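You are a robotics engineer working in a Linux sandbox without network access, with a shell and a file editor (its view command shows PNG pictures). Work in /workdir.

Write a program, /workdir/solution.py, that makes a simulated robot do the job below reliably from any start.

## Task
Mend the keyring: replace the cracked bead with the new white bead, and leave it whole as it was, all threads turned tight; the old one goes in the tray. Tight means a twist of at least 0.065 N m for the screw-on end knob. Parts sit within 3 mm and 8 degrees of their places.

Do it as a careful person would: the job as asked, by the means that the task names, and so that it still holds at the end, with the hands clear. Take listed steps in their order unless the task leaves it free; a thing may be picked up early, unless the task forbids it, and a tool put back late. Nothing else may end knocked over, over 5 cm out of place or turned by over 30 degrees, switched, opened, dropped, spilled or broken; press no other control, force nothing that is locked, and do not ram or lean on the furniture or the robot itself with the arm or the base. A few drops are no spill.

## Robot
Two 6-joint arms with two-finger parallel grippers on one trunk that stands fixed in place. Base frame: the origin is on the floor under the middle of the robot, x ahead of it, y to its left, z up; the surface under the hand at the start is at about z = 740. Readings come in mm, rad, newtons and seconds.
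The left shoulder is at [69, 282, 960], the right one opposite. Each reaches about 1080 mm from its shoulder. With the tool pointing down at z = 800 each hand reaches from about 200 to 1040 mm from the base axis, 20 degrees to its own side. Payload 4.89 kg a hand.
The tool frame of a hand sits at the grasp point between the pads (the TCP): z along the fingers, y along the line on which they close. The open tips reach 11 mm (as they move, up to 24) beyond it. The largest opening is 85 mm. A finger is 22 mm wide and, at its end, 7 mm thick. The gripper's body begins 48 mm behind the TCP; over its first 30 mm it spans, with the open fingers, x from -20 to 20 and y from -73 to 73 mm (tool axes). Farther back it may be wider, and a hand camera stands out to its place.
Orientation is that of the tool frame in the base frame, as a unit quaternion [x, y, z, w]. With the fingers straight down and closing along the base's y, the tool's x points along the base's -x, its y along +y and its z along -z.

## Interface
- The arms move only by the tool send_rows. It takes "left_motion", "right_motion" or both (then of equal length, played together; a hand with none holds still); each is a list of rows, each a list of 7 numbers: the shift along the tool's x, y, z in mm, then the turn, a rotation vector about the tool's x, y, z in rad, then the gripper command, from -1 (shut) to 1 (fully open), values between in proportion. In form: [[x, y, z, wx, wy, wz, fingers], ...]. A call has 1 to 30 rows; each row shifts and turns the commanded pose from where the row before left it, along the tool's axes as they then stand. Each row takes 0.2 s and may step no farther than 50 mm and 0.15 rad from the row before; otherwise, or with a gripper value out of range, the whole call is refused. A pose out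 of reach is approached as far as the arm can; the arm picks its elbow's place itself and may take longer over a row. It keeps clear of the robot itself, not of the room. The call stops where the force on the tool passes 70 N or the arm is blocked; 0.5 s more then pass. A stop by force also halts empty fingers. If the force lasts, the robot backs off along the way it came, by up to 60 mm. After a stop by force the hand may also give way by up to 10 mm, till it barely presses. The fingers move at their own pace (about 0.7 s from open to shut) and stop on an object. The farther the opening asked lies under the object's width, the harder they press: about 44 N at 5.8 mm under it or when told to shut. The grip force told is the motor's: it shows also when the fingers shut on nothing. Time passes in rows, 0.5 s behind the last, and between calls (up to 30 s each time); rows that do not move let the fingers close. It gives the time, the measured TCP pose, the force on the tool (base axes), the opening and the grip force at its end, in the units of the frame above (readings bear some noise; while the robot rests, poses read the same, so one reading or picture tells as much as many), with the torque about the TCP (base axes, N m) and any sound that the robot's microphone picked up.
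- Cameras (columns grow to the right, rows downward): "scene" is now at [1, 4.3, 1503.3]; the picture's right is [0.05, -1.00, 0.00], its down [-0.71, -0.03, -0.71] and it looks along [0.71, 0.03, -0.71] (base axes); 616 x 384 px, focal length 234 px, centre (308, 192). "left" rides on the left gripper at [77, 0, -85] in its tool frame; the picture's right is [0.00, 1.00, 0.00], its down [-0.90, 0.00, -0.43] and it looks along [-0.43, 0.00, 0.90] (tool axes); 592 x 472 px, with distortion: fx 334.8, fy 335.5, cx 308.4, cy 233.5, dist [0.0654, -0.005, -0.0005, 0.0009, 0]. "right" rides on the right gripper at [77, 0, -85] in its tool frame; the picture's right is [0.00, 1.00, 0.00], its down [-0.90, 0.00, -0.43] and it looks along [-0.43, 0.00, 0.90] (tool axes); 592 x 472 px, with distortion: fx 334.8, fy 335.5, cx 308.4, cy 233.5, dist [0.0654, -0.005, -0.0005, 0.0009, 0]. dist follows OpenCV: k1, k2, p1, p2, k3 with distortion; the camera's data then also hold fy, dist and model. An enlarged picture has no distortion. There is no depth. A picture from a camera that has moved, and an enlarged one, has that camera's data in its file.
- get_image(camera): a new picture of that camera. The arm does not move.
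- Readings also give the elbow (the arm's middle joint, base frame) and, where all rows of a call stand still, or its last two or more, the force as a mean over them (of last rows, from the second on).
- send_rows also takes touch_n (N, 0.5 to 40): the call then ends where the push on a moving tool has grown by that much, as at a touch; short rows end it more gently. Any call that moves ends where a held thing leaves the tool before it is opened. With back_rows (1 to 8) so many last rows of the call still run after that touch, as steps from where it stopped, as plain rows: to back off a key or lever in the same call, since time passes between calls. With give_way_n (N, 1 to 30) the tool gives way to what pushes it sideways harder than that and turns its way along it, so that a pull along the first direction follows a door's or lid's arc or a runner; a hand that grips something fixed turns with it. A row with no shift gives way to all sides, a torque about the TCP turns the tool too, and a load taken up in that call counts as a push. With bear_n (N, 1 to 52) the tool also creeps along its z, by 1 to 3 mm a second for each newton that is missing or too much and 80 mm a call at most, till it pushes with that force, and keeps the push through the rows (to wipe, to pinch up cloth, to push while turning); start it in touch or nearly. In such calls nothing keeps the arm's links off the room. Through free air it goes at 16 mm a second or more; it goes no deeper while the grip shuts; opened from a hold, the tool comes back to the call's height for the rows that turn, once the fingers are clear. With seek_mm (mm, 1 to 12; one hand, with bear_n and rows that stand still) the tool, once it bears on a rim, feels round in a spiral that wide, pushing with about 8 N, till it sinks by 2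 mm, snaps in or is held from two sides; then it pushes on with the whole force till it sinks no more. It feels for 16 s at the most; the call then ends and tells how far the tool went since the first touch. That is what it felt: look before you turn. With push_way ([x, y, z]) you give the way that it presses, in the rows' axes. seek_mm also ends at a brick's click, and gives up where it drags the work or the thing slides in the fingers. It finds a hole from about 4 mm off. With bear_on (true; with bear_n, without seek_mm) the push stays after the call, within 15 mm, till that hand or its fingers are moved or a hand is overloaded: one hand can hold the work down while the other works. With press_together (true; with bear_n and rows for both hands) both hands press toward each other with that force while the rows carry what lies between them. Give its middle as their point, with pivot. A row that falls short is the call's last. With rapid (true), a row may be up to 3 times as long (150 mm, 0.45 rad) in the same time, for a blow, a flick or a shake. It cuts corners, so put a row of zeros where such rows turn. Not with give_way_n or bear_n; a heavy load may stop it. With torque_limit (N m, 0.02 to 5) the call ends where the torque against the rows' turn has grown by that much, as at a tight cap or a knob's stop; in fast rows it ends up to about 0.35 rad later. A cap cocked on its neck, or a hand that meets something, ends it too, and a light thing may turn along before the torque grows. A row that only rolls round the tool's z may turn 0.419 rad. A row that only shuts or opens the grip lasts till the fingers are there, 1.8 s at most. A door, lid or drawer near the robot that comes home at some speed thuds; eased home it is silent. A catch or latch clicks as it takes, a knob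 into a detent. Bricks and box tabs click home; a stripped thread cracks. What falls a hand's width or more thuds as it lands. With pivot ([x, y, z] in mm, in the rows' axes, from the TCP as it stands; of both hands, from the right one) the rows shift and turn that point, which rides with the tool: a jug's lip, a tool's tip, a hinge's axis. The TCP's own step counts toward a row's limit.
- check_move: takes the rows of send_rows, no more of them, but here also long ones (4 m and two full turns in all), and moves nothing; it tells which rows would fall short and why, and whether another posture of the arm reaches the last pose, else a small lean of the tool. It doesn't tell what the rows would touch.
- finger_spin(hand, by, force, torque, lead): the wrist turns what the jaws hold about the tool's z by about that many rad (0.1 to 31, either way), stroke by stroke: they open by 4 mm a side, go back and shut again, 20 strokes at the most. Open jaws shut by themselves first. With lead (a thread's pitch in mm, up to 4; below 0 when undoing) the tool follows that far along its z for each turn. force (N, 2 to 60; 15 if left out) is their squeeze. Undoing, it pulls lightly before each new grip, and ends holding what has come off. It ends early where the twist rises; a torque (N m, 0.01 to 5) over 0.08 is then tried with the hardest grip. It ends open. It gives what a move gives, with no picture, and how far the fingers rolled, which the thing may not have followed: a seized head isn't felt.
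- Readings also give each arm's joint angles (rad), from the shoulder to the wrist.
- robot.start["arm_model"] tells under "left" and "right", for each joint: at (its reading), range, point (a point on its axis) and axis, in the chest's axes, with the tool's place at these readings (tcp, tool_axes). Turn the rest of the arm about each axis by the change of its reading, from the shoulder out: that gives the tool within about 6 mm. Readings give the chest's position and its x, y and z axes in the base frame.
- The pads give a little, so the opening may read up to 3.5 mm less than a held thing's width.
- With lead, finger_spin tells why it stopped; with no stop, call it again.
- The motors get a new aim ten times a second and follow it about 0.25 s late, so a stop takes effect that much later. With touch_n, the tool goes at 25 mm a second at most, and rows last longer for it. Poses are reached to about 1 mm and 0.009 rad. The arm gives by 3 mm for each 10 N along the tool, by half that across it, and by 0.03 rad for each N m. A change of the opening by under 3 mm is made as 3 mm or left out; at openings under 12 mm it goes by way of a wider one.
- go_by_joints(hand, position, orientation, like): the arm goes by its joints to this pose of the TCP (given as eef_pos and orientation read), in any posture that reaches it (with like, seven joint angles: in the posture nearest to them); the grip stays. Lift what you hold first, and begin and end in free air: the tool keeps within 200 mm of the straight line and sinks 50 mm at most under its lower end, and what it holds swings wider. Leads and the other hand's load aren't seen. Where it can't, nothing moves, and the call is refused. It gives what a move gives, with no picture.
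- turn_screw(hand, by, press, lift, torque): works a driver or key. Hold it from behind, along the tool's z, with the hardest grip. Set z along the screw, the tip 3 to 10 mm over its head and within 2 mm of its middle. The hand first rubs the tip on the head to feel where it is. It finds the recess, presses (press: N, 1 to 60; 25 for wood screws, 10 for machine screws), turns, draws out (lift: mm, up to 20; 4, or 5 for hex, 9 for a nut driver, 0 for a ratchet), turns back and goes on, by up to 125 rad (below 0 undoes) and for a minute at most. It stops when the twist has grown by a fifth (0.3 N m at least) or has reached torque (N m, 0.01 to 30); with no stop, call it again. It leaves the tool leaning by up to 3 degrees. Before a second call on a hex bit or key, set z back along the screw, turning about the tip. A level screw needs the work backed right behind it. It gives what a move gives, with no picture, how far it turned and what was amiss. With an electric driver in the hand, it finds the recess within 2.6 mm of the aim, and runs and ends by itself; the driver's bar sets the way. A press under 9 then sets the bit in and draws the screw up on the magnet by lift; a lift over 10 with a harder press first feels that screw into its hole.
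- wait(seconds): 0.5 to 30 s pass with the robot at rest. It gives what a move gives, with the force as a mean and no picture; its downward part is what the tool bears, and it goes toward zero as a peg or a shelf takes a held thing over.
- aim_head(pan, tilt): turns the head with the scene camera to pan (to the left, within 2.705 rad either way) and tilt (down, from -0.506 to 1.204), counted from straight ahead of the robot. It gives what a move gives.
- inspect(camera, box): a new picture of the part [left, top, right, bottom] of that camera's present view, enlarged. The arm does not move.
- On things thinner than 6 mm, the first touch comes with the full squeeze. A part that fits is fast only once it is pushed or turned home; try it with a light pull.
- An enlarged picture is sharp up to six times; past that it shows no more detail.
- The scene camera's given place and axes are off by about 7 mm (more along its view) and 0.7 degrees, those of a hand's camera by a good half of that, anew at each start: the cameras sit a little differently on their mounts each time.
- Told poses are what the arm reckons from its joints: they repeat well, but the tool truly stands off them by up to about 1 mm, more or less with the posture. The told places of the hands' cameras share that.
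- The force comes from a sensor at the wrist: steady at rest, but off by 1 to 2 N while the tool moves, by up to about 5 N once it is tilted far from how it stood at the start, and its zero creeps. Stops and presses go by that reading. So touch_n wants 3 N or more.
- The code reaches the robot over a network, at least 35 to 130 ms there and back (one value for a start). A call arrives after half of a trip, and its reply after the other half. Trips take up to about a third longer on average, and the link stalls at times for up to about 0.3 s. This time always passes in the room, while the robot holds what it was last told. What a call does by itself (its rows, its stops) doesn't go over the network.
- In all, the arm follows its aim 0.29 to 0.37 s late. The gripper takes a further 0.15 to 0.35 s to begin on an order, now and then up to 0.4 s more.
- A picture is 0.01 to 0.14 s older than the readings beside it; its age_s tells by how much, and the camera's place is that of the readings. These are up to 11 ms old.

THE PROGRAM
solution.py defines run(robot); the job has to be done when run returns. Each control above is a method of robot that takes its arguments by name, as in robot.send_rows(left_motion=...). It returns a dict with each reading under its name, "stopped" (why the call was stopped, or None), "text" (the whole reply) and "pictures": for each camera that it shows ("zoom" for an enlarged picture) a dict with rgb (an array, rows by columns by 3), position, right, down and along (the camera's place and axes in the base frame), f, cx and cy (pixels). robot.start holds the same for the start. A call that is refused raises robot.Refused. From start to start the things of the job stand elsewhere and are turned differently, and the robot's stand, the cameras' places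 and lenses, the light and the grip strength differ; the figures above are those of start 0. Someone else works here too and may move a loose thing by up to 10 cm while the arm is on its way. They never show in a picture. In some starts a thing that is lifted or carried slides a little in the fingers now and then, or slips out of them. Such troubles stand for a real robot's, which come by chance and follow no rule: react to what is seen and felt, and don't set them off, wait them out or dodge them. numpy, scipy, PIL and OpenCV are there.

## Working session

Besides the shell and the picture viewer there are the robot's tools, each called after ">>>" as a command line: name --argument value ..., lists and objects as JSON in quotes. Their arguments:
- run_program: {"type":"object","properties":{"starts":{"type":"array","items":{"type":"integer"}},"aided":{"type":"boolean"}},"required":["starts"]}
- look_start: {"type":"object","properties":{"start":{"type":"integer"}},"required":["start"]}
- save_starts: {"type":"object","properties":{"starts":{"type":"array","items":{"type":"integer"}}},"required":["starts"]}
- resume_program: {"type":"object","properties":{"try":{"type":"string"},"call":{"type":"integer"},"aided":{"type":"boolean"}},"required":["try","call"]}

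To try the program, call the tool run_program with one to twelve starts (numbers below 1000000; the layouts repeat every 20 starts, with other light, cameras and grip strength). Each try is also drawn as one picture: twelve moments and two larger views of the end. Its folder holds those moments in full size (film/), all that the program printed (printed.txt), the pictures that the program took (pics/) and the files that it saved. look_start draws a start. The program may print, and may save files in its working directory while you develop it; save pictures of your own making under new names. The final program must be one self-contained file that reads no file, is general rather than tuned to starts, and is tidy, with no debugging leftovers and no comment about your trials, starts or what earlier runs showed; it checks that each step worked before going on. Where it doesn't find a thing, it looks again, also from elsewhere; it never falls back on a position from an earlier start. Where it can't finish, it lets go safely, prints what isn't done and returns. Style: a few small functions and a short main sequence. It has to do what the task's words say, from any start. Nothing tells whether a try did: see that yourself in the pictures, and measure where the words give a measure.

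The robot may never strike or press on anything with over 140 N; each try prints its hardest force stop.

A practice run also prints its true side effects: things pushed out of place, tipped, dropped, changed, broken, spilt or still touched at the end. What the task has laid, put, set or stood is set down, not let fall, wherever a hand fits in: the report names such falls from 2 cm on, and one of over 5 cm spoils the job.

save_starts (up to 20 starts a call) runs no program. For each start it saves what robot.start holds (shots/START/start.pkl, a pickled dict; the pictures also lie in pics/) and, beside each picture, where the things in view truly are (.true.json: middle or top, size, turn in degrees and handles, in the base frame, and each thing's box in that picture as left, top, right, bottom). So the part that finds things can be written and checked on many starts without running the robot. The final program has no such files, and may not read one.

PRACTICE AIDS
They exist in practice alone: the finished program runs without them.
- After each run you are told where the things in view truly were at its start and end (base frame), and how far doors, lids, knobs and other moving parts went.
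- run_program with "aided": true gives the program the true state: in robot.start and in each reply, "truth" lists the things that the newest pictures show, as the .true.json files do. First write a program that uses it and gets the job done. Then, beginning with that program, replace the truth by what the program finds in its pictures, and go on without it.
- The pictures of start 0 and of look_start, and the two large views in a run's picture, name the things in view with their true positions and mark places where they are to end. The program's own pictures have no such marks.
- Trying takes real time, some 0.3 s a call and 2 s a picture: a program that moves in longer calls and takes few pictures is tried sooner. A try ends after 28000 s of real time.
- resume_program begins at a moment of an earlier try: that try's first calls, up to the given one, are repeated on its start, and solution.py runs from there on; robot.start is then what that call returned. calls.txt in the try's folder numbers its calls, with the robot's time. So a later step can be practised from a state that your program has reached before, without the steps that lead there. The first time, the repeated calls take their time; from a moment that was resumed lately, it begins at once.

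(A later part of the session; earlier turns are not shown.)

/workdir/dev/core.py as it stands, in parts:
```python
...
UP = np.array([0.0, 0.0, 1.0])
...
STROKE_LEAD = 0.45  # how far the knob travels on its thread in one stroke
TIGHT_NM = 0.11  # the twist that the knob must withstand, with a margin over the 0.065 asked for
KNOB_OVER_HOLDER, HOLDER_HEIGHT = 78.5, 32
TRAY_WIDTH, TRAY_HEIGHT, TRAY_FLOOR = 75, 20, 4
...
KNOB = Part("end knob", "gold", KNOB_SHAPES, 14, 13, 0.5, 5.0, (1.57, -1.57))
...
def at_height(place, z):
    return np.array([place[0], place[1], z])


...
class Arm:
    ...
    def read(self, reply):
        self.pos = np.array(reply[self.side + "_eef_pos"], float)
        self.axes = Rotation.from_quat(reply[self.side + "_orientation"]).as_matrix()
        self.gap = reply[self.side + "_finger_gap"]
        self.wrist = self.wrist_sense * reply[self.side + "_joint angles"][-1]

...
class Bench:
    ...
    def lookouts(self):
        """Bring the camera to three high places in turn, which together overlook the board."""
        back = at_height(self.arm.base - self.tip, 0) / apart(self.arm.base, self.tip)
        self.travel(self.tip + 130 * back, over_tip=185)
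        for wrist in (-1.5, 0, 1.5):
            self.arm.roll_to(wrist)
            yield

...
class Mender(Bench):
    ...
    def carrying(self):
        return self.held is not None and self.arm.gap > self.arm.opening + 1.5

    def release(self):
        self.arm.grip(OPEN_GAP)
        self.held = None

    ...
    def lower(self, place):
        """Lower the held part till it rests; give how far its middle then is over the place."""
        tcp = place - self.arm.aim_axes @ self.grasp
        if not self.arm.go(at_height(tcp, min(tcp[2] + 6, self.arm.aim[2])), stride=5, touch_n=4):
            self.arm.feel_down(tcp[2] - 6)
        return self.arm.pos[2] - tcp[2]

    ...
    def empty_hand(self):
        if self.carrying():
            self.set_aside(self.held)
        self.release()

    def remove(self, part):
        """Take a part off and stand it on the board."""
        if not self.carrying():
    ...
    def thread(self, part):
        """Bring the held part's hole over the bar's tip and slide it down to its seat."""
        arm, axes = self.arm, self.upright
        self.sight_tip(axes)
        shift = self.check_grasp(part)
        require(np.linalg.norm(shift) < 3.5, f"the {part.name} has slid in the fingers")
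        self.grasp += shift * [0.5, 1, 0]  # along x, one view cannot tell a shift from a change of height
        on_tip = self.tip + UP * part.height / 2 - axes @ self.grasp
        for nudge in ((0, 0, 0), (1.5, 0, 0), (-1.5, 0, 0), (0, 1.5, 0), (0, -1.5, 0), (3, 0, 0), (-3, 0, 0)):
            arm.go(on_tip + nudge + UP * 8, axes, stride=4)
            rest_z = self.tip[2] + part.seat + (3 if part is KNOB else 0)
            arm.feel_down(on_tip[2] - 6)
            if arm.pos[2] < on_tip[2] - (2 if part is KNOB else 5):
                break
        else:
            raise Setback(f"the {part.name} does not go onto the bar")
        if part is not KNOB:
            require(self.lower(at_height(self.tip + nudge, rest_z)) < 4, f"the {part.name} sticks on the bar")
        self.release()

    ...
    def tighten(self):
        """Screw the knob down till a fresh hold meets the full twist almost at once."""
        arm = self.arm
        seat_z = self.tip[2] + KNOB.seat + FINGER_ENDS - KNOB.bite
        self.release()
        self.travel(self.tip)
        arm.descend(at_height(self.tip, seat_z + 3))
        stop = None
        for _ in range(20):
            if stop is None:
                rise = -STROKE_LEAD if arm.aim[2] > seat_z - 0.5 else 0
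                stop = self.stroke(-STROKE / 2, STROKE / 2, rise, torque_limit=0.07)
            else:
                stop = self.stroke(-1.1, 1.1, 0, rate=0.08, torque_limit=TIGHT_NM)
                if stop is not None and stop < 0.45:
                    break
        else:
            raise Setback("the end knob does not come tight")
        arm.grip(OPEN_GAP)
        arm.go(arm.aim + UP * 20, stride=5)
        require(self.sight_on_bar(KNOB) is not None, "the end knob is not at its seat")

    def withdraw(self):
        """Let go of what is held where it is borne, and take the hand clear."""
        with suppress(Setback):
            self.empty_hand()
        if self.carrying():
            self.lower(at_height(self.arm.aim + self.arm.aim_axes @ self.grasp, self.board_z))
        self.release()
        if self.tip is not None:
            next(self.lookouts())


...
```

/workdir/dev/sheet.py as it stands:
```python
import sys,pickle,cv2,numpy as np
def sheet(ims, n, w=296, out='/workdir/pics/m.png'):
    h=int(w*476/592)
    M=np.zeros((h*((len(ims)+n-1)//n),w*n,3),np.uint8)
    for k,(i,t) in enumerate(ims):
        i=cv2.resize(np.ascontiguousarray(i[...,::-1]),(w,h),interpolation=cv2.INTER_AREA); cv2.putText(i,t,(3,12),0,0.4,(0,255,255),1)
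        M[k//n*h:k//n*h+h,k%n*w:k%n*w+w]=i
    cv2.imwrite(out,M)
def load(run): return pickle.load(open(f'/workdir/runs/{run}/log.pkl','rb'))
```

>>> resume_program --try "020_start106" --call 434 --aided true

```text
start 106: the program ran to its end; ended at 681 s after 31 calls; force stops 0; side effects: none; picture: runs/021_start106/film.png
truly, at the start (base frame, mm): keyring bar middle [852.0, 52.0, 805.0], turned 0.0 degrees; large blue bicone middle [852.0, 52.0, 792.0], turned 0.0 degrees; white bead middle [743.0, -26.0, 756.0], turned -47.0 degrees; large blue bicone middle [852.0, 52.0, 843.0], turned 0.0 degrees; cracked bead middle [852.0, 52.0, 817.0], turned 0.0 degrees; tray top [1002.0, 47.0, 752.0], turned 0.0 degrees; keyring leaflet middle [892.0, 288.0, 873.0], turned 5.0 degrees; yellow bead middle [677.0, 47.0, 756.0], turned 0.0 degrees; green bead middle [702.0, -8.0, 756.0], turned 0.0 degrees
truly, at the end (base frame, mm): keyring bar middle [852.0, 52.0, 805.0], turned 2.0 degrees; large blue bicone middle [852.0, 52.0, 792.0], turned 2.0 degrees; gold rondelle middle [853.0, 51.0, 805.0], turned 1.0 degrees; white bead middle [852.0, 52.0, 817.0], turned -47.0 degrees; gold rondelle middle [852.0, 52.0, 830.0], turned -2.0 degrees; cracked bead middle [1005.0, 47.0, 760.0], turned 17.0 degrees; tray top [1002.0, 47.0, 752.0], turned 0.0 degrees; slotted keyring holder middle [852.0, 52.0, 764.0], turned 0.0 degrees; mending board middle [852.0, 12.0, 747.0], turned 0.0 degrees; tray middle [1002.0, 47.0, 758.0], turned 0.0 degrees; green bead middle [702.0, -8.0, 756.0], turned 0.0 degrees; yellow bead middle [677.0, 47.0, 756.0], turned 0.0 degrees; keyring leaflet middle [892.0, 288.0, 873.0], turned 5.0 degrees
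free 0.0 gripped -0.01 14.0 [0.0, 0.0]
0.02 [-2.0, 0.0]; 0.06 [-3.0, 0.0]; 0.05 [-3.0, 0.0]; 0.07 [-3.0, 0.0]; 0.07 [-3.0, 0.0]; 0.08 [-3.0, 0.0]; 0.09 [-3.0, 0.0]; 0.09 [-3.0, 0.0]; 0.08 [-3.0, 0.0]; 0.09 [-3.0, 0.0]; 0.09 [-3.0, 0.0]; 0.11 [-3.0, 0.0]
free 0.0 gripped -0.01 14.0 [-2.0, 0.0]
0.01 [-1.0, 0.0]; 0.01 [1.0, 0.0]; -0.04 [2.0, 0.0]; -0.03 [2.0, 0.0]; -0.03 [2.0, 0.0]; -0.04 [2.0, 0.0]; -0.05 [2.0, 0.0]; -0.07 [2.0, 0.0]; -0.06 [2.0, 0.0]; -0.06 [2.0, 0.0]; -0.09 [2.0, 0.0]; -0.07 [2.0, 0.0]
```

```bash
cd /workdir && cat > dev/e8.py <<'E'
import numpy as np
SIDE='left'
def run(robot):
    def send(rows):
        return robot.send_rows(**{SIDE+'_motion':rows})
    def yaw():
        T={t['name'][:9]:t['yaw'] for t in robot.get_image(camera=SIDE)['truth']}
        return T.get('screw-on ',np.nan)-T['keyring b']
    for sense,n in ((1,12),(-1,20)):
        send([[0]*6+[-0.45]]*3); r=send([[0,0,0,0,0,0.2*sense,-0.45]]+[[0]*6+[-0.45]]*3); free=r[SIDE+'_torque'][2]
        r=send([[0]*6+[-1]]*4); print('free',free,'gripped',r[SIDE+'_torque'][2],r[SIDE+'_finger_gap'],yaw())
        out=[]
        for i in range(n):
            r=send([[0,0,0,0,0,(0.03 if i<8 else .1)*sense,-1]]+[[0]*6+[-1]]*2); out.append(f"{r[SIDE+'_torque'][2]} {yaw()}")
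        print('; '.join(out)); print(r['text'])
    send([[0]*6+[-0.3]]*3)
E
cp dev/e8.py solution.py
```

```text
(no output)
```

>>> resume_program --try "020_start106" --call 434 --aided true

```text
start 106: the program ran to its end; ended at 697 s after 73 calls; force stops 0; side effects: none; picture: runs/022_start106/film.png
truly, at the start (base frame, mm): keyring bar middle [852.0, 52.0, 805.0], turned 0.0 degrees; large blue bicone middle [852.0, 52.0, 792.0], turned 0.0 degrees; white bead middle [743.0, -26.0, 756.0], turned -47.0 degrees; large blue bicone middle [852.0, 52.0, 843.0], turned 0.0 degrees; cracked bead middle [852.0, 52.0, 817.0], turned 0.0 degrees; tray top [1002.0, 47.0, 752.0], turned 0.0 degrees; keyring leaflet middle [892.0, 288.0, 873.0], turned 5.0 degrees; yellow bead middle [677.0, 47.0, 756.0], turned 0.0 degrees; green bead middle [702.0, -8.0, 756.0], turned 0.0 degrees
truly, at the end (base frame, mm): keyring bar middle [852.0, 52.0, 805.0], turned 1.0 degrees; large blue bicone middle [852.0, 52.0, 792.0], turned 1.0 degrees; gold rondelle middle [852.0, 51.0, 805.0], turned 1.0 degrees; white bead middle [851.0, 52.0, 817.0], turned -47.0 degrees; gold rondelle middle [851.0, 52.0, 830.0], turned -2.0 degrees; large blue bicone middle [852.0, 52.0, 843.0], turned 6.0 degrees; screw-on end knob middle [852.0, 52.0, 858.0], turned -165.0 degrees; cracked bead middle [1005.0, 47.0, 760.0], turned 17.0 degrees; tray top [1002.0, 47.0, 752.0], turned 0.0 degrees; slotted keyring holder middle [852.0, 52.0, 764.0], turned 0.0 degrees; mending board middle [852.0, 12.0, 747.0], turned 0.0 degrees; tray middle [1002.0, 47.0, 758.0], turned 0.0 degrees; green bead middle [702.0, -8.0, 756.0], turned 0.0 degrees; yellow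 bead middle [677.0, 47.0, 756.0], turned 0.0 degrees; keyring leaflet middle [892.0, 288.0, 873.0], turned 5.0 degrees
free 0.0 gripped -0.01 14.0 158.0
-0.01 159.0; 0.08 158.0; 0.07 156.0; 0.08 155.0; 0.08 153.0; 0.08 151.0; 0.08 149.0; 0.09 148.0; 0.08 142.0; 0.1 137.0; 0.1 131.0; 0.09 125.0
t: 660.0
left_eef_pos: [850.0, 50.9, 876.5]
left_orientation: [0.073, 0.997, 0.01, 0.002]
left_force: [-0.1, 0.2, 0.1]
left_mean force: [-0.09, 0.09, 0.02]
left_torque: [0.05, -0.03, 0.09]
left_finger_gap: 14.0
left_grasp_force: 40.9
left_joint angles: [0.29, 1.07, 0.0, 0.616, 1.688, 1.592, 0.143]
left_elbow: [415.0, 307.0, 1163.8]
right_eef_pos: [500.5, -420.0, 1130.5]
right_orientation: [0.001, 1.0, -0.001, 0.001]
right_force: [0.1, -0.1, -1.1]
right_mean force: [-0.02, -0.23, -0.96]
right_torque: [0.02, 0.0, -0.01]
right_finger_gap: 30.1
right_grasp_force: 0.1
right_joint angles: [-0.309, -0.173, 0.0, 1.759, 1.59, 1.571, -0.307]
right_elbow: [-8.1, -391.0, 1379.0]
left joints allow a turn about the tool's z of: [3.142, -2.793]
chest position: [0.1, 0.2, 960.0]
chest axes: [[1.0, 0.0, 0.0], [0.0, 1.0, 0.0], [0.0, 0.0, 1.0]]
head pan, tilt: [-0.002, 0.799]
free -0.01 gripped 0.0 14.0 125.0
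0.0 125.0; 0.01 125.0; -0.04 125.0; -0.06 126.0; -0.02 126.0; -0.04 126.0; -0.04 127.0; -0.05 128.0; -0.07 132.0; -0.08 137.0; -0.06 142.0; -0.05 148.0; -0.08 154.0; -0.07 160.0; -0.07 165.0; -0.05 171.0; -0.05 176.0; -0.04 -178.0; -0.03 -172.0; -0.04 -166.0
t: 694.8
left_eef_pos: [850.1, 50.6, 876.3]
left_orientation: [-0.679, 0.734, 0.003, 0.004]
left_force: [-0.1, -1.2, -0.4]
left_mean force: [-0.05, -1.08, -0.06]
left_torque: [-0.11, -0.03, -0.04]
left_finger_gap: 13.6
left_grasp_force: 40.7
left_joint angles: [0.286, 1.072, 0.0, 0.614, 1.684, 1.581, 1.777]
left_elbow: [416.1, 308.1, 1164.0]
right_eef_pos: [500.5, -420.0, 1130.5]
right_orientation: [0.001, 1.0, -0.001, 0.001]
right_force: [0.0, -0.4, -0.8]
right_mean force: [0.02, -0.17, -0.81]
right_torque: [0.07, 0.0, -0.01]
right_finger_gap: 30.1
right_grasp_force: 0.0
right_joint angles: [-0.309, -0.173, 0.0, 1.759, 1.59, 1.571, -0.307]
right_elbow: [-8.1, -391.0, 1379.0]
left joints allow a turn about the tool's z of: [4.712, -1.222]
chest position: [0.1, 0.2, 960.0]
chest axes: [[1.0, 0.0, 0.0], [0.0, 1.0, 0.0], [0.0, 0.0, 1.0]]
head pan, tilt: [-0.002, 0.799]
```

```bash
cd /workdir; cat > dev/e8.py <<'E'
import numpy as np
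SIDE='left'
def run(robot):
    def send(rows):
        r=robot.send_rows(**{SIDE+'_motion':rows})
        if 'heard' in r['text']: print([l for l in r['text'].splitlines() if 'heard' in l])
        return r
    def yaw():
        T={t['name'][:9]:t['yaw'] for t in robot.get_image(camera=SIDE)['truth']}
        return T.get('screw-on ',np.nan)-T['keyring b'],T.get('slotted k')
    def M(n=6):
        m=[robot.wait(seconds=0.5)[SIDE+'_torque'][2] for _ in range(n)]; return np.mean(m),np.std(m)
    send([[0]*6+[-0.45]]*3); print('free %.3f %.3f'%M(10)); send([[0,0,0,0,0,0.35,-0.45]]*9); print('free %.3f %.3f'%M(10)); send([[0,0,0,0,0,-0.35,-0.45]]*13);print('free %.3f %.3f'%M(10))
    send([[0]*6+[-1]]*4); print('gripped %.3f %.3f'%M(10))
    k=0
    for sense in (1,-1):
        out=[]
        for i in range(16 if sense>0 else k):
            send([[0,0,0,0,0,0.1*sense,-1]]*3); m=M(); y=yaw(); out.append("%.3f(%.3f) %s/%s"%(*m,*y)); k+=sense>0
            if abs(y[1] or 0)>4 and sense>0: break
        print('; '.join(out))
    send([[0]*6+[-0.3]]*3)
E
cp dev/e8.py solution.py
```

```text
(no output)
```

>>> resume_program --try "020_start106" --call 434 --aided true

```text
start 106: the program ran to its end; ended at 858 s after 205 calls; force stops 0; side effects: none; picture: runs/023_start106/film.png
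truly, at the start (base frame, mm): keyring bar middle [852.0, 52.0, 805.0], turned 0.0 degrees; large blue bicone middle [852.0, 52.0, 792.0], turned 0.0 degrees; white bead middle [743.0, -26.0, 756.0], turned -47.0 degrees; large blue bicone middle [852.0, 52.0, 843.0], turned 0.0 degrees; cracked bead middle [852.0, 52.0, 817.0], turned 0.0 degrees; tray top [1002.0, 47.0, 752.0], turned 0.0 degrees; keyring leaflet middle [892.0, 288.0, 873.0], turned 5.0 degrees; yellow bead middle [677.0, 47.0, 756.0], turned 0.0 degrees; green bead middle [702.0, -8.0, 756.0], turned 0.0 degrees
truly, at the end (base frame, mm): keyring bar middle [851.0, 52.0, 805.0], turned -3.0 degrees; large blue bicone middle [851.0, 52.0, 792.0], turned -3.0 degrees; gold rondelle middle [851.0, 51.0, 805.0], turned -3.0 degrees; white bead middle [851.0, 52.0, 817.0], turned -52.0 degrees; gold rondelle middle [851.0, 52.0, 830.0], turned -6.0 degrees; large blue bicone middle [851.0, 51.0, 843.0], turned 1.0 degrees; screw-on end knob middle [851.0, 52.0, 858.0], turned -175.0 degrees; cracked bead middle [1005.0, 47.0, 760.0], turned 17.0 degrees; tray top [1002.0, 47.0, 752.0], turned 0.0 degrees; slotted keyring holder middle [852.0, 52.0, 764.0], turned -5.0 degrees; mending board middle [852.0, 12.0, 747.0], turned 0.0 degrees; tray middle [1002.0, 47.0, 758.0], turned 0.0 degrees; green bead middle [702.0, -8.0, 756.0], turned 0.0 degrees; yellow bead middle [677.0, 47.0, 756.0], turned 0.0 degrees; keyring leaflet middle [892.0, 288.0, 873.0], turned 5.0 degrees
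free -0.006 0.007
free 0.005 0.005
free 0.002 0.004
gripped 0.007 0.005
0.035(0.010) 144.0/0.0; 0.048(0.007) 127.0/0.0; 0.055(0.011) 110.0/0.0; 0.050(0.008) 106.0/0.0; 0.043(0.009) 105.0/0.0; 0.043(0.018) 91.0/0.0; 0.070(0.025) 74.0/0.0; 0.065(0.021) 59.0/0.0; 0.085(0.032) 44.0/-1.0; 0.087(0.021) 37.0/-5.0
-0.033(0.012) 38.0/-5.0; -0.028(0.027) 51.0/-5.0; -0.028(0.022) 68.0/-5.0; -0.018(0.011) 85.0/-5.0; -0.015(0.008) 102.0/-5.0; -0.017(0.012) 119.0/-5.0; -0.027(0.016) 137.0/-5.0; -0.010(0.012) 154.0/-5.0; -0.012(0.007) 171.0/-5.0; -0.027(0.005) -172.0/-5.0
```

```bash
cd /workdir; python - <<'E'
s=open('dev/core.py').read()
def rep(a,b):
    global s
    assert s.count(a)==1,(s.count(a),a)
    s=s.replace(a,b)
rep('''TIGHT_NM = 0.11  # the twist that the knob must withstand, with a margin over the 0.065 asked for
''','''SNUG_NM, TIGHT_NM = 0.07, 0.135  # torque limits; sensor noise trips them early, hence the margin over 0.065
''')
rep('torque_limit=0.07)','torque_limit=SNUG_NM)')
rep('''        if self.carrying():
            self.lower(at_height(self.arm.aim + self.arm.aim_axes @ self.grasp, self.board_z))
        self.release()
        if self.tip is not None:
            next(self.lookouts())
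''','''        with suppress(Setback):
            if self.carrying():
                self.lower(at_height(self.arm.aim + self.arm.aim_axes @ self.grasp, self.board_z))
            self.release()
            if self.tip is not None:
                next(self.lookouts())
''')
rep('''            rest_z = self.tip[2] + part.seat + (3 if part is KNOB else 0)
''','')
rep('self.lower(at_height(self.tip + nudge, rest_z)) < 4','self.lower(self.tip + nudge + UP * part.seat) < 4')
open('dev/core.py','w').write(s)
import ast,re
t=ast.parse(s)
names=[n.name for n in ast.walk(t) if isinstance(n,(ast.FunctionDef,ast.ClassDef))]+[x.id for n in t.body if isinstance(n,ast.Assign) for x in ast.walk(n.targets[0]) if isinstance(x,ast.Name)]
print('unused',[n for n in names if len(re.findall(r'\b'+n+r'\b',s))<2])
print('long',[i+1 for i,l in enumerate(s.splitlines()) if len(l)>120], len(s.splitlines()))
print(sorted(((n.end_lineno-n.lineno+1,n.name) for n in ast.walk(t) if isinstance(n,ast.FunctionDef)),reverse=True)[:6])
E
cp dev/core.py solution.py; cp dev/core.py dev/core_v4.py; python -c "import solution"
```

```text
unused ['run']
long [] 825
[(21, 'tighten'), (20, 'measure_keyring'), (20, 'free_spot'), (20, 'discard'), (18, 'thread'), (17, 'spot_from_head')]
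```

>>> run_program --starts '[112,113,114,115,116,117,118,119,120,123,124,126]'

```text
start 112: the program ran to its end; ended at 558 s after 339 calls; force stops 0; side effects: none; picture: runs/024_start112/film.png
truly, at the start (base frame, mm): white bead middle [555.0, -40.0, 756.0], turned 86.0 degrees; tray top [902.0, -3.0, 752.0], turned 0.0 degrees; keyring leaflet middle [824.0, 248.0, 873.0], turned 8.0 degrees; green bead middle [602.0, -58.0, 756.0], turned 0.0 degrees; yellow bead middle [577.0, -3.0, 756.0], turned 0.0 degrees; mending board middle [752.0, -38.0, 747.0], turned 0.0 degrees; slotted keyring holder middle [752.0, 2.0, 764.0], turned 0.0 degrees
truly, at the end (base frame, mm): keyring bar middle [753.0, 2.0, 805.0], turned -1.0 degrees; large blue bicone middle [753.0, 2.0, 792.0], turned -2.0 degrees; white bead middle [752.0, 2.0, 817.0], turned 82.0 degrees; gold rondelle middle [752.0, 2.0, 830.0], turned -1.0 degrees; large blue bicone middle [752.0, 2.0, 843.0], turned -2.0 degrees; screw-on end knob middle [753.0, 2.0, 858.0], turned 102.0 degrees; cracked bead middle [899.0, -5.0, 760.0], turned 17.0 degrees; tray top [902.0, -3.0, 752.0], turned 0.0 degrees; green bead middle [602.0, -58.0, 756.0], turned 0.0 degrees; yellow bead middle [577.0, -3.0, 756.0], turned 0.0 degrees; slotted keyring holder middle [752.0, 2.0, 764.0], turned 0.0 degrees; mending board middle [752.0, -38.0, 747.0], turned 0.0 degrees; tray middle [902.0, -3.0, 758.0], turned 0.0 degrees; keyring leaflet middle [824.0, 248.0, 873.0], turned 8.0 degrees
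The keyring is mended and the cracked bead is in the tray.

start 113: the program ran to its end; ended at 556 s after 357 calls; force stops 0; side effects: none; picture: runs/024_start113/film.png
truly, at the start (base frame, mm): keyring bar middle [752.0, 2.0, 805.0], turned 0.0 degrees; large blue bicone middle [752.0, 2.0, 792.0], turned 0.0 degrees; gold rondelle middle [752.0, 2.0, 805.0], turned 0.0 degrees; white bead middle [644.0, -22.0, 756.0], turned -143.0 degrees; gold rondelle middle [752.0, 2.0, 830.0], turned 0.0 degrees; large blue bicone middle [752.0, 2.0, 843.0], turned 0.0 degrees; screw-on end knob middle [752.0, 2.0, 858.0], turned 0.0 degrees; cracked bead middle [752.0, 2.0, 817.0], turned 0.0 degrees; tray top [902.0, -3.0, 752.0], turned 0.0 degrees; green bead middle [602.0, -58.0, 756.0], turned 0.0 degrees; yellow bead middle [577.0, -3.0, 756.0], turned 0.0 degrees; keyring leaflet middle [795.0, 235.0, 873.0], turned 1.0 degrees; mending board middle [752.0, -38.0, 747.0], turned 0.0 degrees; slotted keyring holder middle [752.0, 2.0, 764.0], turned 0.0 degrees
truly, at the end (base frame, mm): keyring bar middle [751.0, 2.0, 805.0], turned 2.0 degrees; large blue bicone middle [751.0, 2.0, 792.0], turned 2.0 degrees; gold rondelle middle [751.0, 2.0, 805.0], turned 2.0 degrees; white bead middle [751.0, 2.0, 817.0], turned -132.0 degrees; gold rondelle middle [751.0, 2.0, 830.0], turned 2.0 degrees; large blue bicone middle [751.0, 2.0, 843.0], turned 14.0 degrees; screw-on end knob middle [751.0, 2.0, 858.0], turned 73.0 degrees; cracked bead middle [900.0, -5.0, 760.0], turned 16.0 degrees; tray top [902.0, -3.0, 752.0], turned 0.0 degrees; green bead middle [602.0, -58.0, 756.0], turned 0.0 degrees; yellow bead middle [577.0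, -3.0, 756.0], turned 0.0 degrees; slotted keyring holder middle [752.0, 2.0, 764.0], turned 0.0 degrees; mending board middle [752.0, -38.0, 747.0], turned 0.0 degrees; tray middle [902.0, -3.0, 758.0], turned 0.0 degrees; keyring leaflet middle [795.0, 235.0, 873.0], turned 1.0 degrees
Trying again: the white bead has moved.
The keyring is mended and the cracked bead is in the tray.

start 114: the program ran to its end; ended at 571 s after 353 calls; force stops 0; side effects: none; picture: runs/024_start114/film.png
truly, at the start (base frame, mm): keyring bar middle [802.0, 52.0, 805.0], turned 0.0 degrees; large blue bicone middle [802.0, 52.0, 792.0], turned 0.0 degrees; gold rondelle middle [802.0, 52.0, 805.0], turned 0.0 degrees; white bead middle [706.0, -21.0, 756.0], turned 123.0 degrees; gold rondelle middle [802.0, 52.0, 830.0], turned 0.0 degrees; large blue bicone middle [802.0, 52.0, 843.0], turned 0.0 degrees; cracked bead middle [802.0, 52.0, 817.0], turned 0.0 degrees; tray top [952.0, 47.0, 752.0], turned 0.0 degrees; keyring leaflet middle [759.0, 306.0, 873.0], turned -4.0 degrees; yellow bead middle [627.0, 47.0, 756.0], turned 0.0 degrees; green bead middle [652.0, -8.0, 756.0], turned 0.0 degrees; slotted keyring holder middle [802.0, 52.0, 764.0], turned 0.0 degrees
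truly, at the end (base frame, mm): keyring bar middle [801.0, 52.0, 805.0], turned -1.0 degrees; large blue bicone middle [801.0, 52.0, 792.0], turned -1.0 degrees; white bead middle [801.0, 52.0, 817.0], turned 117.0 degrees; gold rondelle middle [801.0, 52.0, 830.0], turned -2.0 degrees; large blue bicone middle [801.0, 52.0, 843.0], turned -2.0 degrees; screw-on end knob middle [801.0, 52.0, 858.0], turned 98.0 degrees; cracked bead middle [953.0, 50.0, 760.0], turned 41.0 degrees; tray top [952.0, 47.0, 752.0], turned 0.0 degrees; green bead middle [652.0, -8.0, 756.0], turned 0.0 degrees; yellow bead middle [627.0, 47.0, 756.0], turned 0.0 degrees; slotted keyring holder middle [802.0, 52.0, 764.0], turned 0.0 degrees; mending board middle [802.0, 12.0, 747.0], turned 0.0 degrees; keyring leaflet middle [759.0, 306.0, 873.0], turned -4.0 degrees; tray middle [952.0, 47.0, 758.0], turned 0.0 degrees
The keyring is mended and the cracked bead is in the tray.

start 115: the program ran to its end; ended at 561 s after 354 calls; force stops 0; side effects: none; picture: runs/024_start115/film.png
truly, at the start (base frame, mm): keyring bar middle [752.0, 2.0, 805.0], turned 0.0 degrees; large blue bicone middle [752.0, 2.0, 792.0], turned 0.0 degrees; gold rondelle middle [752.0, 2.0, 805.0], turned 0.0 degrees; white bead middle [627.0, -3.0, 756.0], turned 0.0 degrees; gold rondelle middle [752.0, 2.0, 830.0], turned 0.0 degrees; large blue bicone middle [752.0, 2.0, 843.0], turned 0.0 degrees; screw-on end knob middle [752.0, 2.0, 858.0], turned 0.0 degrees; cracked bead middle [752.0, 2.0, 817.0], turned 0.0 degrees; tray top [902.0, -3.0, 752.0], turned 0.0 degrees; keyring leaflet middle [735.0, 266.0, 873.0], turned -3.0 degrees; green bead middle [602.0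, -58.0, 756.0], turned 0.0 degrees; yellow bead middle [577.0, -3.0, 756.0], turned 0.0 degrees
truly, at the end (base frame, mm): keyring bar middle [751.0, 2.0, 805.0], turned 2.0 degrees; large blue bicone middle [751.0, 2.0, 792.0], turned 2.0 degrees; gold rondelle middle [751.0, 2.0, 805.0], turned 1.0 degrees; white bead middle [750.0, 2.0, 817.0], turned -1.0 degrees; gold rondelle middle [751.0, 2.0, 830.0], turned 0.0 degrees; large blue bicone middle [750.0, 2.0, 843.0], turned 2.0 degrees; screw-on end knob middle [751.0, 2.0, 858.0], turned 86.0 degrees; cracked bead middle [900.0, -3.0, 760.0], turned 38.0 degrees; tray top [902.0, -3.0, 752.0], turned 0.0 degrees; green bead middle [602.0, -58.0, 756.0], turned 0.0 degrees; yellow bead middle [577.0, -3.0, 756.0], turned 0.0 degrees; slotted keyring holder middle [752.0, 2.0, 764.0], turned 0.0 degrees; mending board middle [752.0, -38.0, 747.0], turned 0.0 degrees; tray middle [902.0, -3.0, 758.0], turned 0.0 degrees; keyring leaflet middle [735.0, 266.0, 873.0], turned -3.0 degrees
Trying again: the rondelle has moved.
The keyring is mended and the cracked bead is in the tray.

start 116: the program ran to its end; ended at 558 s after 345 calls; force stops 0; side effects: none; picture: runs/024_start116/film.png
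truly, at the start (base frame, mm): large blue bicone middle [752.0, 2.0, 792.0], turned 0.0 degrees; white bead middle [610.0, -93.0, 756.0], turned 5.0 degrees; tray top [902.0, -3.0, 752.0], turned 0.0 degrees; green bead middle [602.0, -58.0, 756.0], turned 0.0 degrees; yellow bead middle [577.0, -3.0, 756.0], turned 0.0 degrees; keyring leaflet middle [754.0, 249.0, 873.0], turned -1.0 degrees; mending board middle [752.0, -38.0, 747.0], turned 0.0 degrees; slotted keyring holder middle [752.0, 2.0, 764.0], turned 0.0 degrees
truly, at the end (base frame, mm): keyring bar middle [751.0, 2.0, 805.0], turned -1.0 degrees; large blue bicone middle [751.0, 2.0, 792.0], turned -1.0 degrees; gold rondelle middle [751.0, 2.0, 805.0], turned -1.0 degrees; white bead middle [751.0, 3.0, 817.0], turned 3.0 degrees; gold rondelle middle [750.0, 2.0, 830.0], turned 2.0 degrees; large blue bicone middle [750.0, 2.0, 843.0], turned 0.0 degrees; screw-on end knob middle [751.0, 2.0, 858.0], turned 105.0 degrees; cracked bead middle [899.0, -5.0, 760.0], turned 39.0 degrees; tray top [902.0, -3.0, 752.0], turned 0.0 degrees; green bead middle [602.0, -58.0, 756.0], turned 0.0 degrees; yellow bead middle [577.0, -3.0, 756.0], turned 0.0 degrees; slotted keyring holder middle [752.0, 2.0, 764.0], turned 0.0 degrees; mending board middle [752.0, -38.0, 747.0], turned 0.0 degrees; tray middle [902.0, -3.0, 758.0], turned 0.0 degrees; keyring leaflet middle [754.0, 249.0, 873.0], turned -1.0 degrees
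The keyring is mended and the cracked bead is in the tray.

start 117: the program ran to its end; ended at 567 s after 346 calls; force stops 0; side effects: none; picture: runs/024_start117/film.png
truly, at the start (base frame, mm): keyring bar middle [752.0, 2.0, 805.0], turned 0.0 degrees; large blue bicone middle [752.0, 2.0, 792.0], turned 0.0 degrees; gold rondelle middle [752.0, 2.0, 805.0], turned 0.0 degrees; white bead middle [658.0, -51.0, 756.0], turned -106.0 degrees; gold rondelle middle [752.0, 2.0, 830.0], turned 0.0 degrees; large blue bicone middle [752.0, 2.0, 843.0], turned 0.0 degrees; screw-on end knob middle [752.0, 2.0, 858.0], turned 0.0 degrees; cracked bead middle [752.0, 2.0, 817.0], turned 0.0 degrees; tray top [902.0, -3.0, 752.0], turned 0.0 degrees; keyring leaflet middle [742.0, 268.0, 873.0], turned -5.0 degrees; green bead middle [602.0, -58.0, 756.0], turned 0.0 degrees; yellow bead middle [577.0, -3.0, 756.0], turned 0.0 degrees; slotted keyring holder middle [752.0, 2.0, 764.0], turned 0.0 degrees; mending board middle [752.0, -38.0, 747.0], turned 0.0 degrees
truly, at the end (base frame, mm): keyring bar middle [752.0, 2.0, 805.0], turned 0.0 degrees; large blue bicone middle [752.0, 2.0, 792.0], turned 0.0 degrees; gold rondelle middle [752.0, 2.0, 805.0], turned 0.0 degrees; white bead middle [752.0, 3.0, 817.0], turned -114.0 degrees; gold rondelle middle [752.0, 2.0, 830.0], turned 2.0 degrees; large blue bicone middle [752.0, 2.0, 843.0], turned 39.0 degrees; screw-on end knob middle [752.0, 2.0, 858.0], turned 106.0 degrees; cracked bead middle [900.0, -4.0, 760.0], turned 15.0 degrees; tray top [902.0, -3.0, 752.0], turned 0.0 degrees; green bead middle [602.0, -58.0, 756.0], turned 0.0 degrees; yellow bead middle [577.0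, -3.0, 756.0], turned 0.0 degrees; slotted keyring holder middle [752.0, 2.0, 764.0], turned 0.0 degrees; mending board middle [752.0, -38.0, 747.0], turned 0.0 degrees; tray middle [902.0, -3.0, 758.0], turned 0.0 degrees; keyring leaflet middle [742.0, 268.0, 873.0], turned -5.0 degrees
The keyring is mended and the cracked bead is in the tray.

start 118: the program ran to its end; ended at 548 s after 341 calls; force stops 0; side effects: none; picture: runs/024_start118/film.png
truly, at the start (base frame, mm): keyring bar middle [752.0, 2.0, 805.0], turned 0.0 degrees; large blue bicone middle [752.0, 2.0, 792.0], turned 0.0 degrees; gold rondelle middle [752.0, 2.0, 805.0], turned 0.0 degrees; white bead middle [640.0, -68.0, 756.0], turned -85.0 degrees; gold rondelle middle [752.0, 2.0, 830.0], turned 0.0 degrees; large blue bicone middle [752.0, 2.0, 843.0], turned 0.0 degrees; cracked bead middle [752.0, 2.0, 817.0], turned 0.0 degrees; tray top [902.0, -3.0, 752.0], turned 0.0 degrees; keyring leaflet middle [659.0, 248.0, 873.0], turned -8.0 degrees; green bead middle [602.0, -58.0, 756.0], turned 0.0 degrees; yellow bead middle [577.0, -3.0, 756.0], turned 0.0 degrees; mending board middle [752.0, -38.0, 747.0], turned 0.0 degrees; slotted keyring holder middle [752.0, 2.0, 764.0], turned 0.0 degrees
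truly, at the end (base frame, mm): keyring bar middle [753.0, 2.0, 805.0], turned -1.0 degrees; large blue bicone middle [753.0, 2.0, 792.0], turned 0.0 degrees; gold rondelle middle [753.0, 2.0, 805.0], turned 0.0 degrees; white bead middle [752.0, 3.0, 817.0], turned -87.0 degrees; gold rondelle middle [752.0, 3.0, 830.0], turned 1.0 degrees; large blue bicone middle [752.0, 3.0, 843.0], turned 0.0 degrees; screw-on end knob middle [753.0, 2.0, 858.0], turned 99.0 degrees; cracked bead middle [899.0, -4.0, 760.0], turned 39.0 degrees; tray top [902.0, -3.0, 752.0], turned 0.0 degrees; green bead middle [602.0, -58.0, 756.0], turned 0.0 degrees; yellow bead middle [577.0, -3.0, 756.0], turned 0.0 degrees; slotted keyring holder middle [752.0, 2.0, 764.0], turned 0.0 degrees; mending board middle [752.0, -38.0, 747.0], turned 0.0 degrees; keyring leaflet middle [659.0, 248.0, 873.0], turned -8.0 degrees; tray middle [902.0, -3.0, 758.0], turned 0.0 degrees
The keyring is mended and the cracked bead is in the tray.

start 119: the program ran to its end; ended at 626 s after 354 calls; force stops 0; side effects: none; picture: runs/024_start119/film.png
truly, at the start (base frame, mm): keyring bar middle [752.0, 2.0, 805.0], turned 0.0 degrees; large blue bicone middle [752.0, 2.0, 792.0], turned 0.0 degrees; gold rondelle middle [752.0, 2.0, 805.0], turned 0.0 degrees; white bead middle [627.0, -3.0, 756.0], turned 0.0 degrees; gold rondelle middle [752.0, 2.0, 830.0], turned 0.0 degrees; large blue bicone middle [752.0, 2.0, 843.0], turned 0.0 degrees; screw-on end knob middle [752.0, 2.0, 858.0], turned 0.0 degrees; cracked bead middle [752.0, 2.0, 817.0], turned 0.0 degrees; tray top [902.0, -3.0, 752.0], turned 0.0 degrees; keyring leaflet middle [824.0, 246.0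, 873.0], turned -6.0 degrees; green bead middle [602.0, -58.0, 756.0], turned 0.0 degrees; slotted keyring holder middle [752.0, 2.0, 764.0], turned 0.0 degrees; yellow bead middle [577.0, -3.0, 756.0], turned 0.0 degrees; mending board middle [752.0, -38.0, 747.0], turned 0.0 degrees
truly, at the end (base frame, mm): keyring bar middle [751.0, 2.0, 805.0], turned -1.0 degrees; large blue bicone middle [752.0, 2.0, 792.0], turned -1.0 degrees; gold rondelle middle [752.0, 2.0, 805.0], turned -1.0 degrees; white bead middle [751.0, 2.0, 817.0], turned -3.0 degrees; gold rondelle middle [751.0, 2.0, 830.0], turned -1.0 degrees; large blue bicone middle [751.0, 2.0, 843.0], turned -1.0 degrees; screw-on end knob middle [751.0, 2.0, 858.0], turned 92.0 degrees; cracked bead middle [898.0, -4.0, 760.0], turned 27.0 degrees; tray top [902.0, -3.0, 752.0], turned 0.0 degrees; green bead middle [602.0, -58.0, 756.0], turned 0.0 degrees; yellow bead middle [577.0, -3.0, 756.0], turned 0.0 degrees; slotted keyring holder middle [752.0, 2.0, 764.0], turned 0.0 degrees; mending board middle [752.0, -38.0, 747.0], turned 0.0 degrees; tray middle [902.0, -3.0, 758.0], turned 0.0 degrees; keyring leaflet middle [824.0, 246.0, 873.0], turned -6.0 degrees
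Trying again: the end knob has moved.
The keyring is mended and the cracked bead is in the tray.

start 120: the program ran to its end; ended at 543 s after 339 calls; force stops 0; side effects: none; picture: runs/024_start120/film.png
truly, at the start (base frame, mm): keyring bar middle [752.0, 2.0, 805.0], turned 0.0 degrees; large blue bicone middle [752.0, 2.0, 792.0], turned 0.0 degrees; gold rondelle middle [752.0, 2.0, 805.0], turned 0.0 degrees; white bead middle [647.0, -73.0, 756.0], turned -19.0 degrees; gold rondelle middle [752.0, 2.0, 830.0], turned 0.0 degrees; large blue bicone middle [752.0, 2.0, 843.0], turned 0.0 degrees; screw-on end knob middle [752.0, 2.0, 858.0], turned 0.0 degrees; cracked bead middle [752.0, 2.0, 817.0], turned 0.0 degrees; tray top [902.0, -3.0, 752.0], turned 0.0 degrees; keyring leaflet middle [698.0, 271.0, 873.0], turned 1.0 degrees; green bead middle [602.0, -58.0, 756.0], turned 0.0 degrees; yellow bead middle [577.0, -3.0, 756.0], turned 0.0 degrees; mending board middle [752.0, -38.0, 747.0], turned 0.0 degrees; slotted keyring holder middle [752.0, 2.0, 764.0], turned 0.0 degrees
truly, at the end (base frame, mm): keyring bar middle [751.0, 2.0, 805.0], turned -2.0 degrees; large blue bicone middle [751.0, 2.0, 792.0], turned -2.0 degrees; gold rondelle middle [751.0, 2.0, 805.0], turned -2.0 degrees; white bead middle [750.0, 3.0, 817.0], turned -26.0 degrees; gold rondelle middle [750.0, 2.0, 830.0], turned -2.0 degrees; large blue bicone middle [750.0, 2.0, 843.0], turned -2.0 degrees; screw-on end knob middle [751.0, 2.0, 858.0], turned 92.0 degrees; cracked bead middle [901.0, -5.0, 760.0], turned 39.0 degrees; tray top [902.0, -3.0, 752.0], turned 0.0 degrees; green bead middle [602.0, -58.0, 756.0], turned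 0.0 degrees; yellow bead middle [577.0, -3.0, 756.0], turned 0.0 degrees; slotted keyring holder middle [752.0, 2.0, 764.0], turned 0.0 degrees; mending board middle [752.0, -38.0, 747.0], turned 0.0 degrees; tray middle [902.0, -3.0, 758.0], turned 0.0 degrees; keyring leaflet middle [698.0, 271.0, 873.0], turned 1.0 degrees
The keyring is mended and the cracked bead is in the tray.

start 123: the program ran to its end; ended at 567 s after 339 calls; force stops 0; side effects: none; picture: runs/024_start123/film.png
truly, at the start (base frame, mm): keyring bar middle [752.0, 2.0, 805.0], turned 0.0 degrees; large blue bicone middle [752.0, 2.0, 792.0], turned 0.0 degrees; gold rondelle middle [752.0, 2.0, 805.0], turned 0.0 degrees; white bead middle [627.0, -3.0, 756.0], turned 0.0 degrees; gold rondelle middle [752.0, 2.0, 830.0], turned 0.0 degrees; large blue bicone middle [752.0, 2.0, 843.0], turned 0.0 degrees; screw-on end knob middle [752.0, 2.0, 858.0], turned 0.0 degrees; cracked bead middle [752.0, 2.0, 817.0], turned 0.0 degrees; tray top [902.0, -3.0, 752.0], turned 0.0 degrees; keyring leaflet middle [694.0, 265.0, 873.0], turned 13.0 degrees; green bead middle [602.0, -58.0, 756.0], turned 0.0 degrees; yellow bead middle [577.0, -3.0, 756.0], turned 0.0 degrees; mending board middle [752.0, -38.0, 747.0], turned 0.0 degrees; slotted keyring holder middle [752.0, 2.0, 764.0], turned 0.0 degrees
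truly, at the end (base frame, mm): keyring bar middle [751.0, 2.0, 805.0], turned 1.0 degrees; large blue bicone middle [751.0, 2.0, 792.0], turned 1.0 degrees; gold rondelle middle [751.0, 2.0, 805.0], turned 0.0 degrees; white bead middle [751.0, 2.0, 817.0], turned -2.0 degrees; gold rondelle middle [751.0, 2.0, 830.0], turned 0.0 degrees; large blue bicone middle [751.0, 2.0, 843.0], turned 1.0 degrees; screw-on end knob middle [751.0, 2.0, 858.0], turned 105.0 degrees; cracked bead middle [900.0, -4.0, 760.0], turned 17.0 degrees; tray top [902.0, -3.0, 752.0], turned 0.0 degrees; green bead middle [602.0, -58.0, 756.0], turned 0.0 degrees; yellow bead middle [577.0, -3.0, 756.0], turned 0.0 degrees; slotted keyring holder middle [752.0, 2.0, 764.0], turned 0.0 degrees; mending board middle [752.0, -38.0, 747.0], turned 0.0 degrees; keyring leaflet middle [694.0, 265.0, 873.0], turned 13.0 degrees; tray middle [902.0, -3.0, 758.0], turned 0.0 degrees
The keyring is mended and the cracked bead is in the tray.

start 124: the program ran to its end; ended at 564 s after 352 calls; force stops 0; side effects: none; picture: runs/024_start124/film.png
truly, at the start (base frame, mm): keyring bar middle [802.0, 52.0, 805.0], turned 0.0 degrees; large blue bicone middle [802.0, 52.0, 792.0], turned 0.0 degrees; gold rondelle middle [802.0, 52.0, 805.0], turned 0.0 degrees; white bead middle [703.0, -52.0, 756.0], turned -115.0 degrees; gold rondelle middle [802.0, 52.0, 830.0], turned 0.0 degrees; large blue bicone middle [802.0, 52.0, 843.0], turned 0.0 degrees; screw-on end knob middle [802.0, 52.0, 858.0], turned 0.0 degrees; cracked bead middle [802.0, 52.0, 817.0], turned 0.0 degrees; tray top [952.0, 47.0, 752.0], turned 0.0 degrees; keyring leaflet middle [750.0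, 287.0, 873.0], turned -3.0 degrees; green bead middle [652.0, -8.0, 756.0], turned 0.0 degrees; yellow bead middle [627.0, 47.0, 756.0], turned 0.0 degrees; slotted keyring holder middle [802.0, 52.0, 764.0], turned 0.0 degrees
truly, at the end (base frame, mm): keyring bar middle [802.0, 52.0, 805.0], turned 0.0 degrees; large blue bicone middle [802.0, 52.0, 792.0], turned 0.0 degrees; gold rondelle middle [802.0, 52.0, 805.0], turned 0.0 degrees; white bead middle [801.0, 52.0, 817.0], turned -115.0 degrees; gold rondelle middle [802.0, 52.0, 830.0], turned 1.0 degrees; large blue bicone middle [801.0, 52.0, 843.0], turned -1.0 degrees; screw-on end knob middle [802.0, 52.0, 858.0], turned 103.0 degrees; cracked bead middle [954.0, 47.0, 760.0], turned 39.0 degrees; tray top [952.0, 47.0, 752.0], turned 0.0 degrees; green bead middle [652.0, -8.0, 756.0], turned 0.0 degrees; yellow bead middle [627.0, 47.0, 756.0], turned 0.0 degrees; slotted keyring holder middle [802.0, 52.0, 764.0], turned 0.0 degrees; mending board middle [802.0, 12.0, 747.0], turned 0.0 degrees; keyring leaflet middle [750.0, 287.0, 873.0], turned -3.0 degrees; tray middle [952.0, 47.0, 758.0], turned 0.0 degrees
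The keyring is mended and the cracked bead is in the tray.

start 126: the program ran to its end; ended at 555 s after 389 calls; force stops 0; side effects: none; picture: runs/024_start126/film.png
truly, at the start (base frame, mm): white bead middle [743.0, -26.0, 756.0], turned -47.0 degrees; cracked bead middle [852.0, 52.0, 817.0], turned 0.0 degrees; tray top [1002.0, 47.0, 752.0], turned 0.0 degrees; green bead middle [702.0, -8.0, 756.0], turned 0.0 degrees; yellow bead middle [677.0, 47.0, 756.0], turned 0.0 degrees
truly, at the end (base frame, mm): keyring bar middle [853.0, 52.0, 805.0], turned -1.0 degrees; large blue bicone middle [853.0, 52.0, 792.0], turned -1.0 degrees; gold rondelle middle [853.0, 52.0, 805.0], turned -1.0 degrees; white bead middle [852.0, 53.0, 817.0], turned -50.0 degrees; gold rondelle middle [852.0, 53.0, 830.0], turned 0.0 degrees; large blue bicone middle [852.0, 53.0, 843.0], turned 0.0 degrees; screw-on end knob middle [853.0, 52.0, 858.0], turned 138.0 degrees; cracked bead middle [1005.0, 49.0, 760.0], turned 20.0 degrees; tray top [1002.0, 47.0, 752.0], turned 0.0 degrees; yellow bead middle [677.0, 47.0, 756.0], turned 0.0 degrees; slotted keyring holder middle [852.0, 52.0, 764.0], turned 0.0 degrees; green bead middle [702.0, -8.0, 756.0], turned 0.0 degrees; keyring leaflet middle [892.0, 288.0, 873.0], turned 5.0 degrees; mending board middle [852.0, 12.0, 747.0], turned 0.0 degrees; tray middle [1002.0, 47.0, 758.0], turned 0.0 degrees
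The keyring is mended and the cracked bead is in the tray.
```

```bash
cd /workdir; tail -10 runs/024_start126/calls.txt; python - <<'E'
import sys,glob; sys.path.insert(0,'dev')
from sheet import *
T=[]
for d in sorted(glob.glob('runs/024_*')):
    f=sorted(glob.glob(d+'/pics/*_zoom.png'), key=lambda f:int(f.split('/')[-1].split('_')[0]))[-1]
    T.append((cv2.imread(f)[...,::-1],d[-3:]))
sheet(T,6,200)
E
cat > dev/e8.py <<'E'
import numpy as np
SIDE='left'
def run(robot):
    def send(rows):
        return robot.send_rows(**{SIDE+'_motion':rows})
    def yaw():
        T={t['name'][:9]:t['yaw'] for t in robot.get_image(camera=SIDE)['truth']}
        return T.get('screw-on ',np.nan)-T['keyring b']
    send([[0]*6+[-0.45]]*3); r=send([[0]*6+[-1]]*4); print('gripped',r[SIDE+'_torque'][2],r[SIDE+'_finger_gap'],yaw())
    out=[]
    for i in range(12):
        r=send([[0,0,0,0,0,0.03,-1]]); out.append(f"{r[SIDE+'_torque'][2]} {yaw()}")
    print('; '.join(out))
    send([[0]*6+[-0.3]]*3)
E
cp dev/e8.py solution.py
```

```text
380 542.6 s send_rows
381 544.4 s send_rows
382 546.3 s send_rows
383 547.9 s send_rows
384 548.8 s send_rows
385 550.3 s send_rows
386 550.3 s inspect
387 551.2 s send_rows
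388 553.1 s send_rows
389 554.7 s send_rows
```

>>> resume_program --try "024_start126" --call 381 --aided true

```text
start 126: the program ran to its end; ended at 561 s after 28 calls; force stops 0; side effects: none; picture: runs/025_start126/film.png
truly, at the start (base frame, mm): white bead middle [743.0, -26.0, 756.0], turned -47.0 degrees; cracked bead middle [852.0, 52.0, 817.0], turned 0.0 degrees; tray top [1002.0, 47.0, 752.0], turned 0.0 degrees; green bead middle [702.0, -8.0, 756.0], turned 0.0 degrees; yellow bead middle [677.0, 47.0, 756.0], turned 0.0 degrees
truly, at the end (base frame, mm): keyring bar middle [853.0, 52.0, 805.0], turned -2.0 degrees; large blue bicone middle [853.0, 52.0, 792.0], turned -2.0 degrees; gold rondelle middle [853.0, 52.0, 805.0], turned -3.0 degrees; white bead middle [852.0, 53.0, 817.0], turned -52.0 degrees; gold rondelle middle [852.0, 53.0, 830.0], turned -2.0 degrees; large blue bicone middle [852.0, 53.0, 843.0], turned -3.0 degrees; screw-on end knob middle [853.0, 52.0, 858.0], turned 120.0 degrees; cracked bead middle [1005.0, 49.0, 760.0], turned 20.0 degrees; tray top [1002.0, 47.0, 752.0], turned 0.0 degrees; slotted keyring holder middle [852.0, 52.0, 764.0], turned 0.0 degrees; mending board middle [852.0, 12.0, 747.0], turned 0.0 degrees; tray middle [1002.0, 47.0, 758.0], turned 0.0 degrees; green bead middle [702.0, -8.0, 756.0], turned 0.0 degrees; yellow bead middle [677.0, 47.0, 756.0], turned 0.0 degrees; keyring leaflet middle [892.0, 288.0, 873.0], turned 5.0 degrees
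gripped 0.0 13.7 139.0
0.0 139.0; 0.12 138.0; 0.12 137.0; 0.13 135.0; 0.09 133.0; 0.13 132.0; 0.12 130.0; 0.12 128.0; 0.12 127.0; 0.12 125.0; 0.13 124.0; 0.14 122.0
```

View /workdir/pics/m.png

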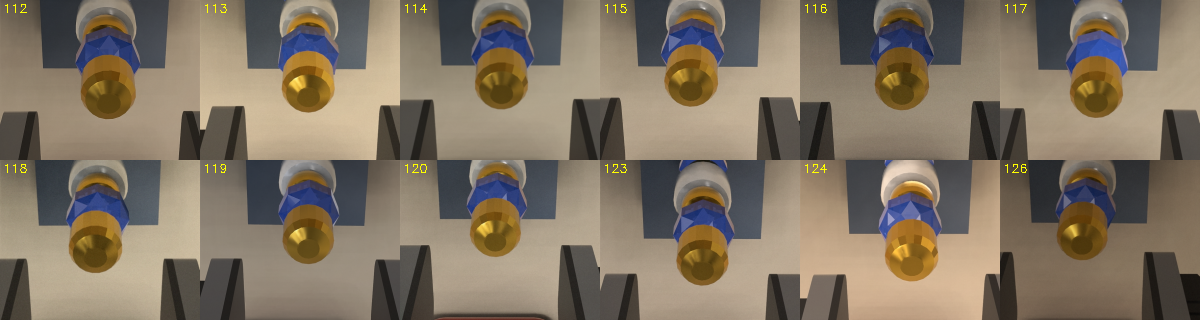

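```bash
cd /workdir && cp dev/core.py solution.py
```

```text
(no output)
```

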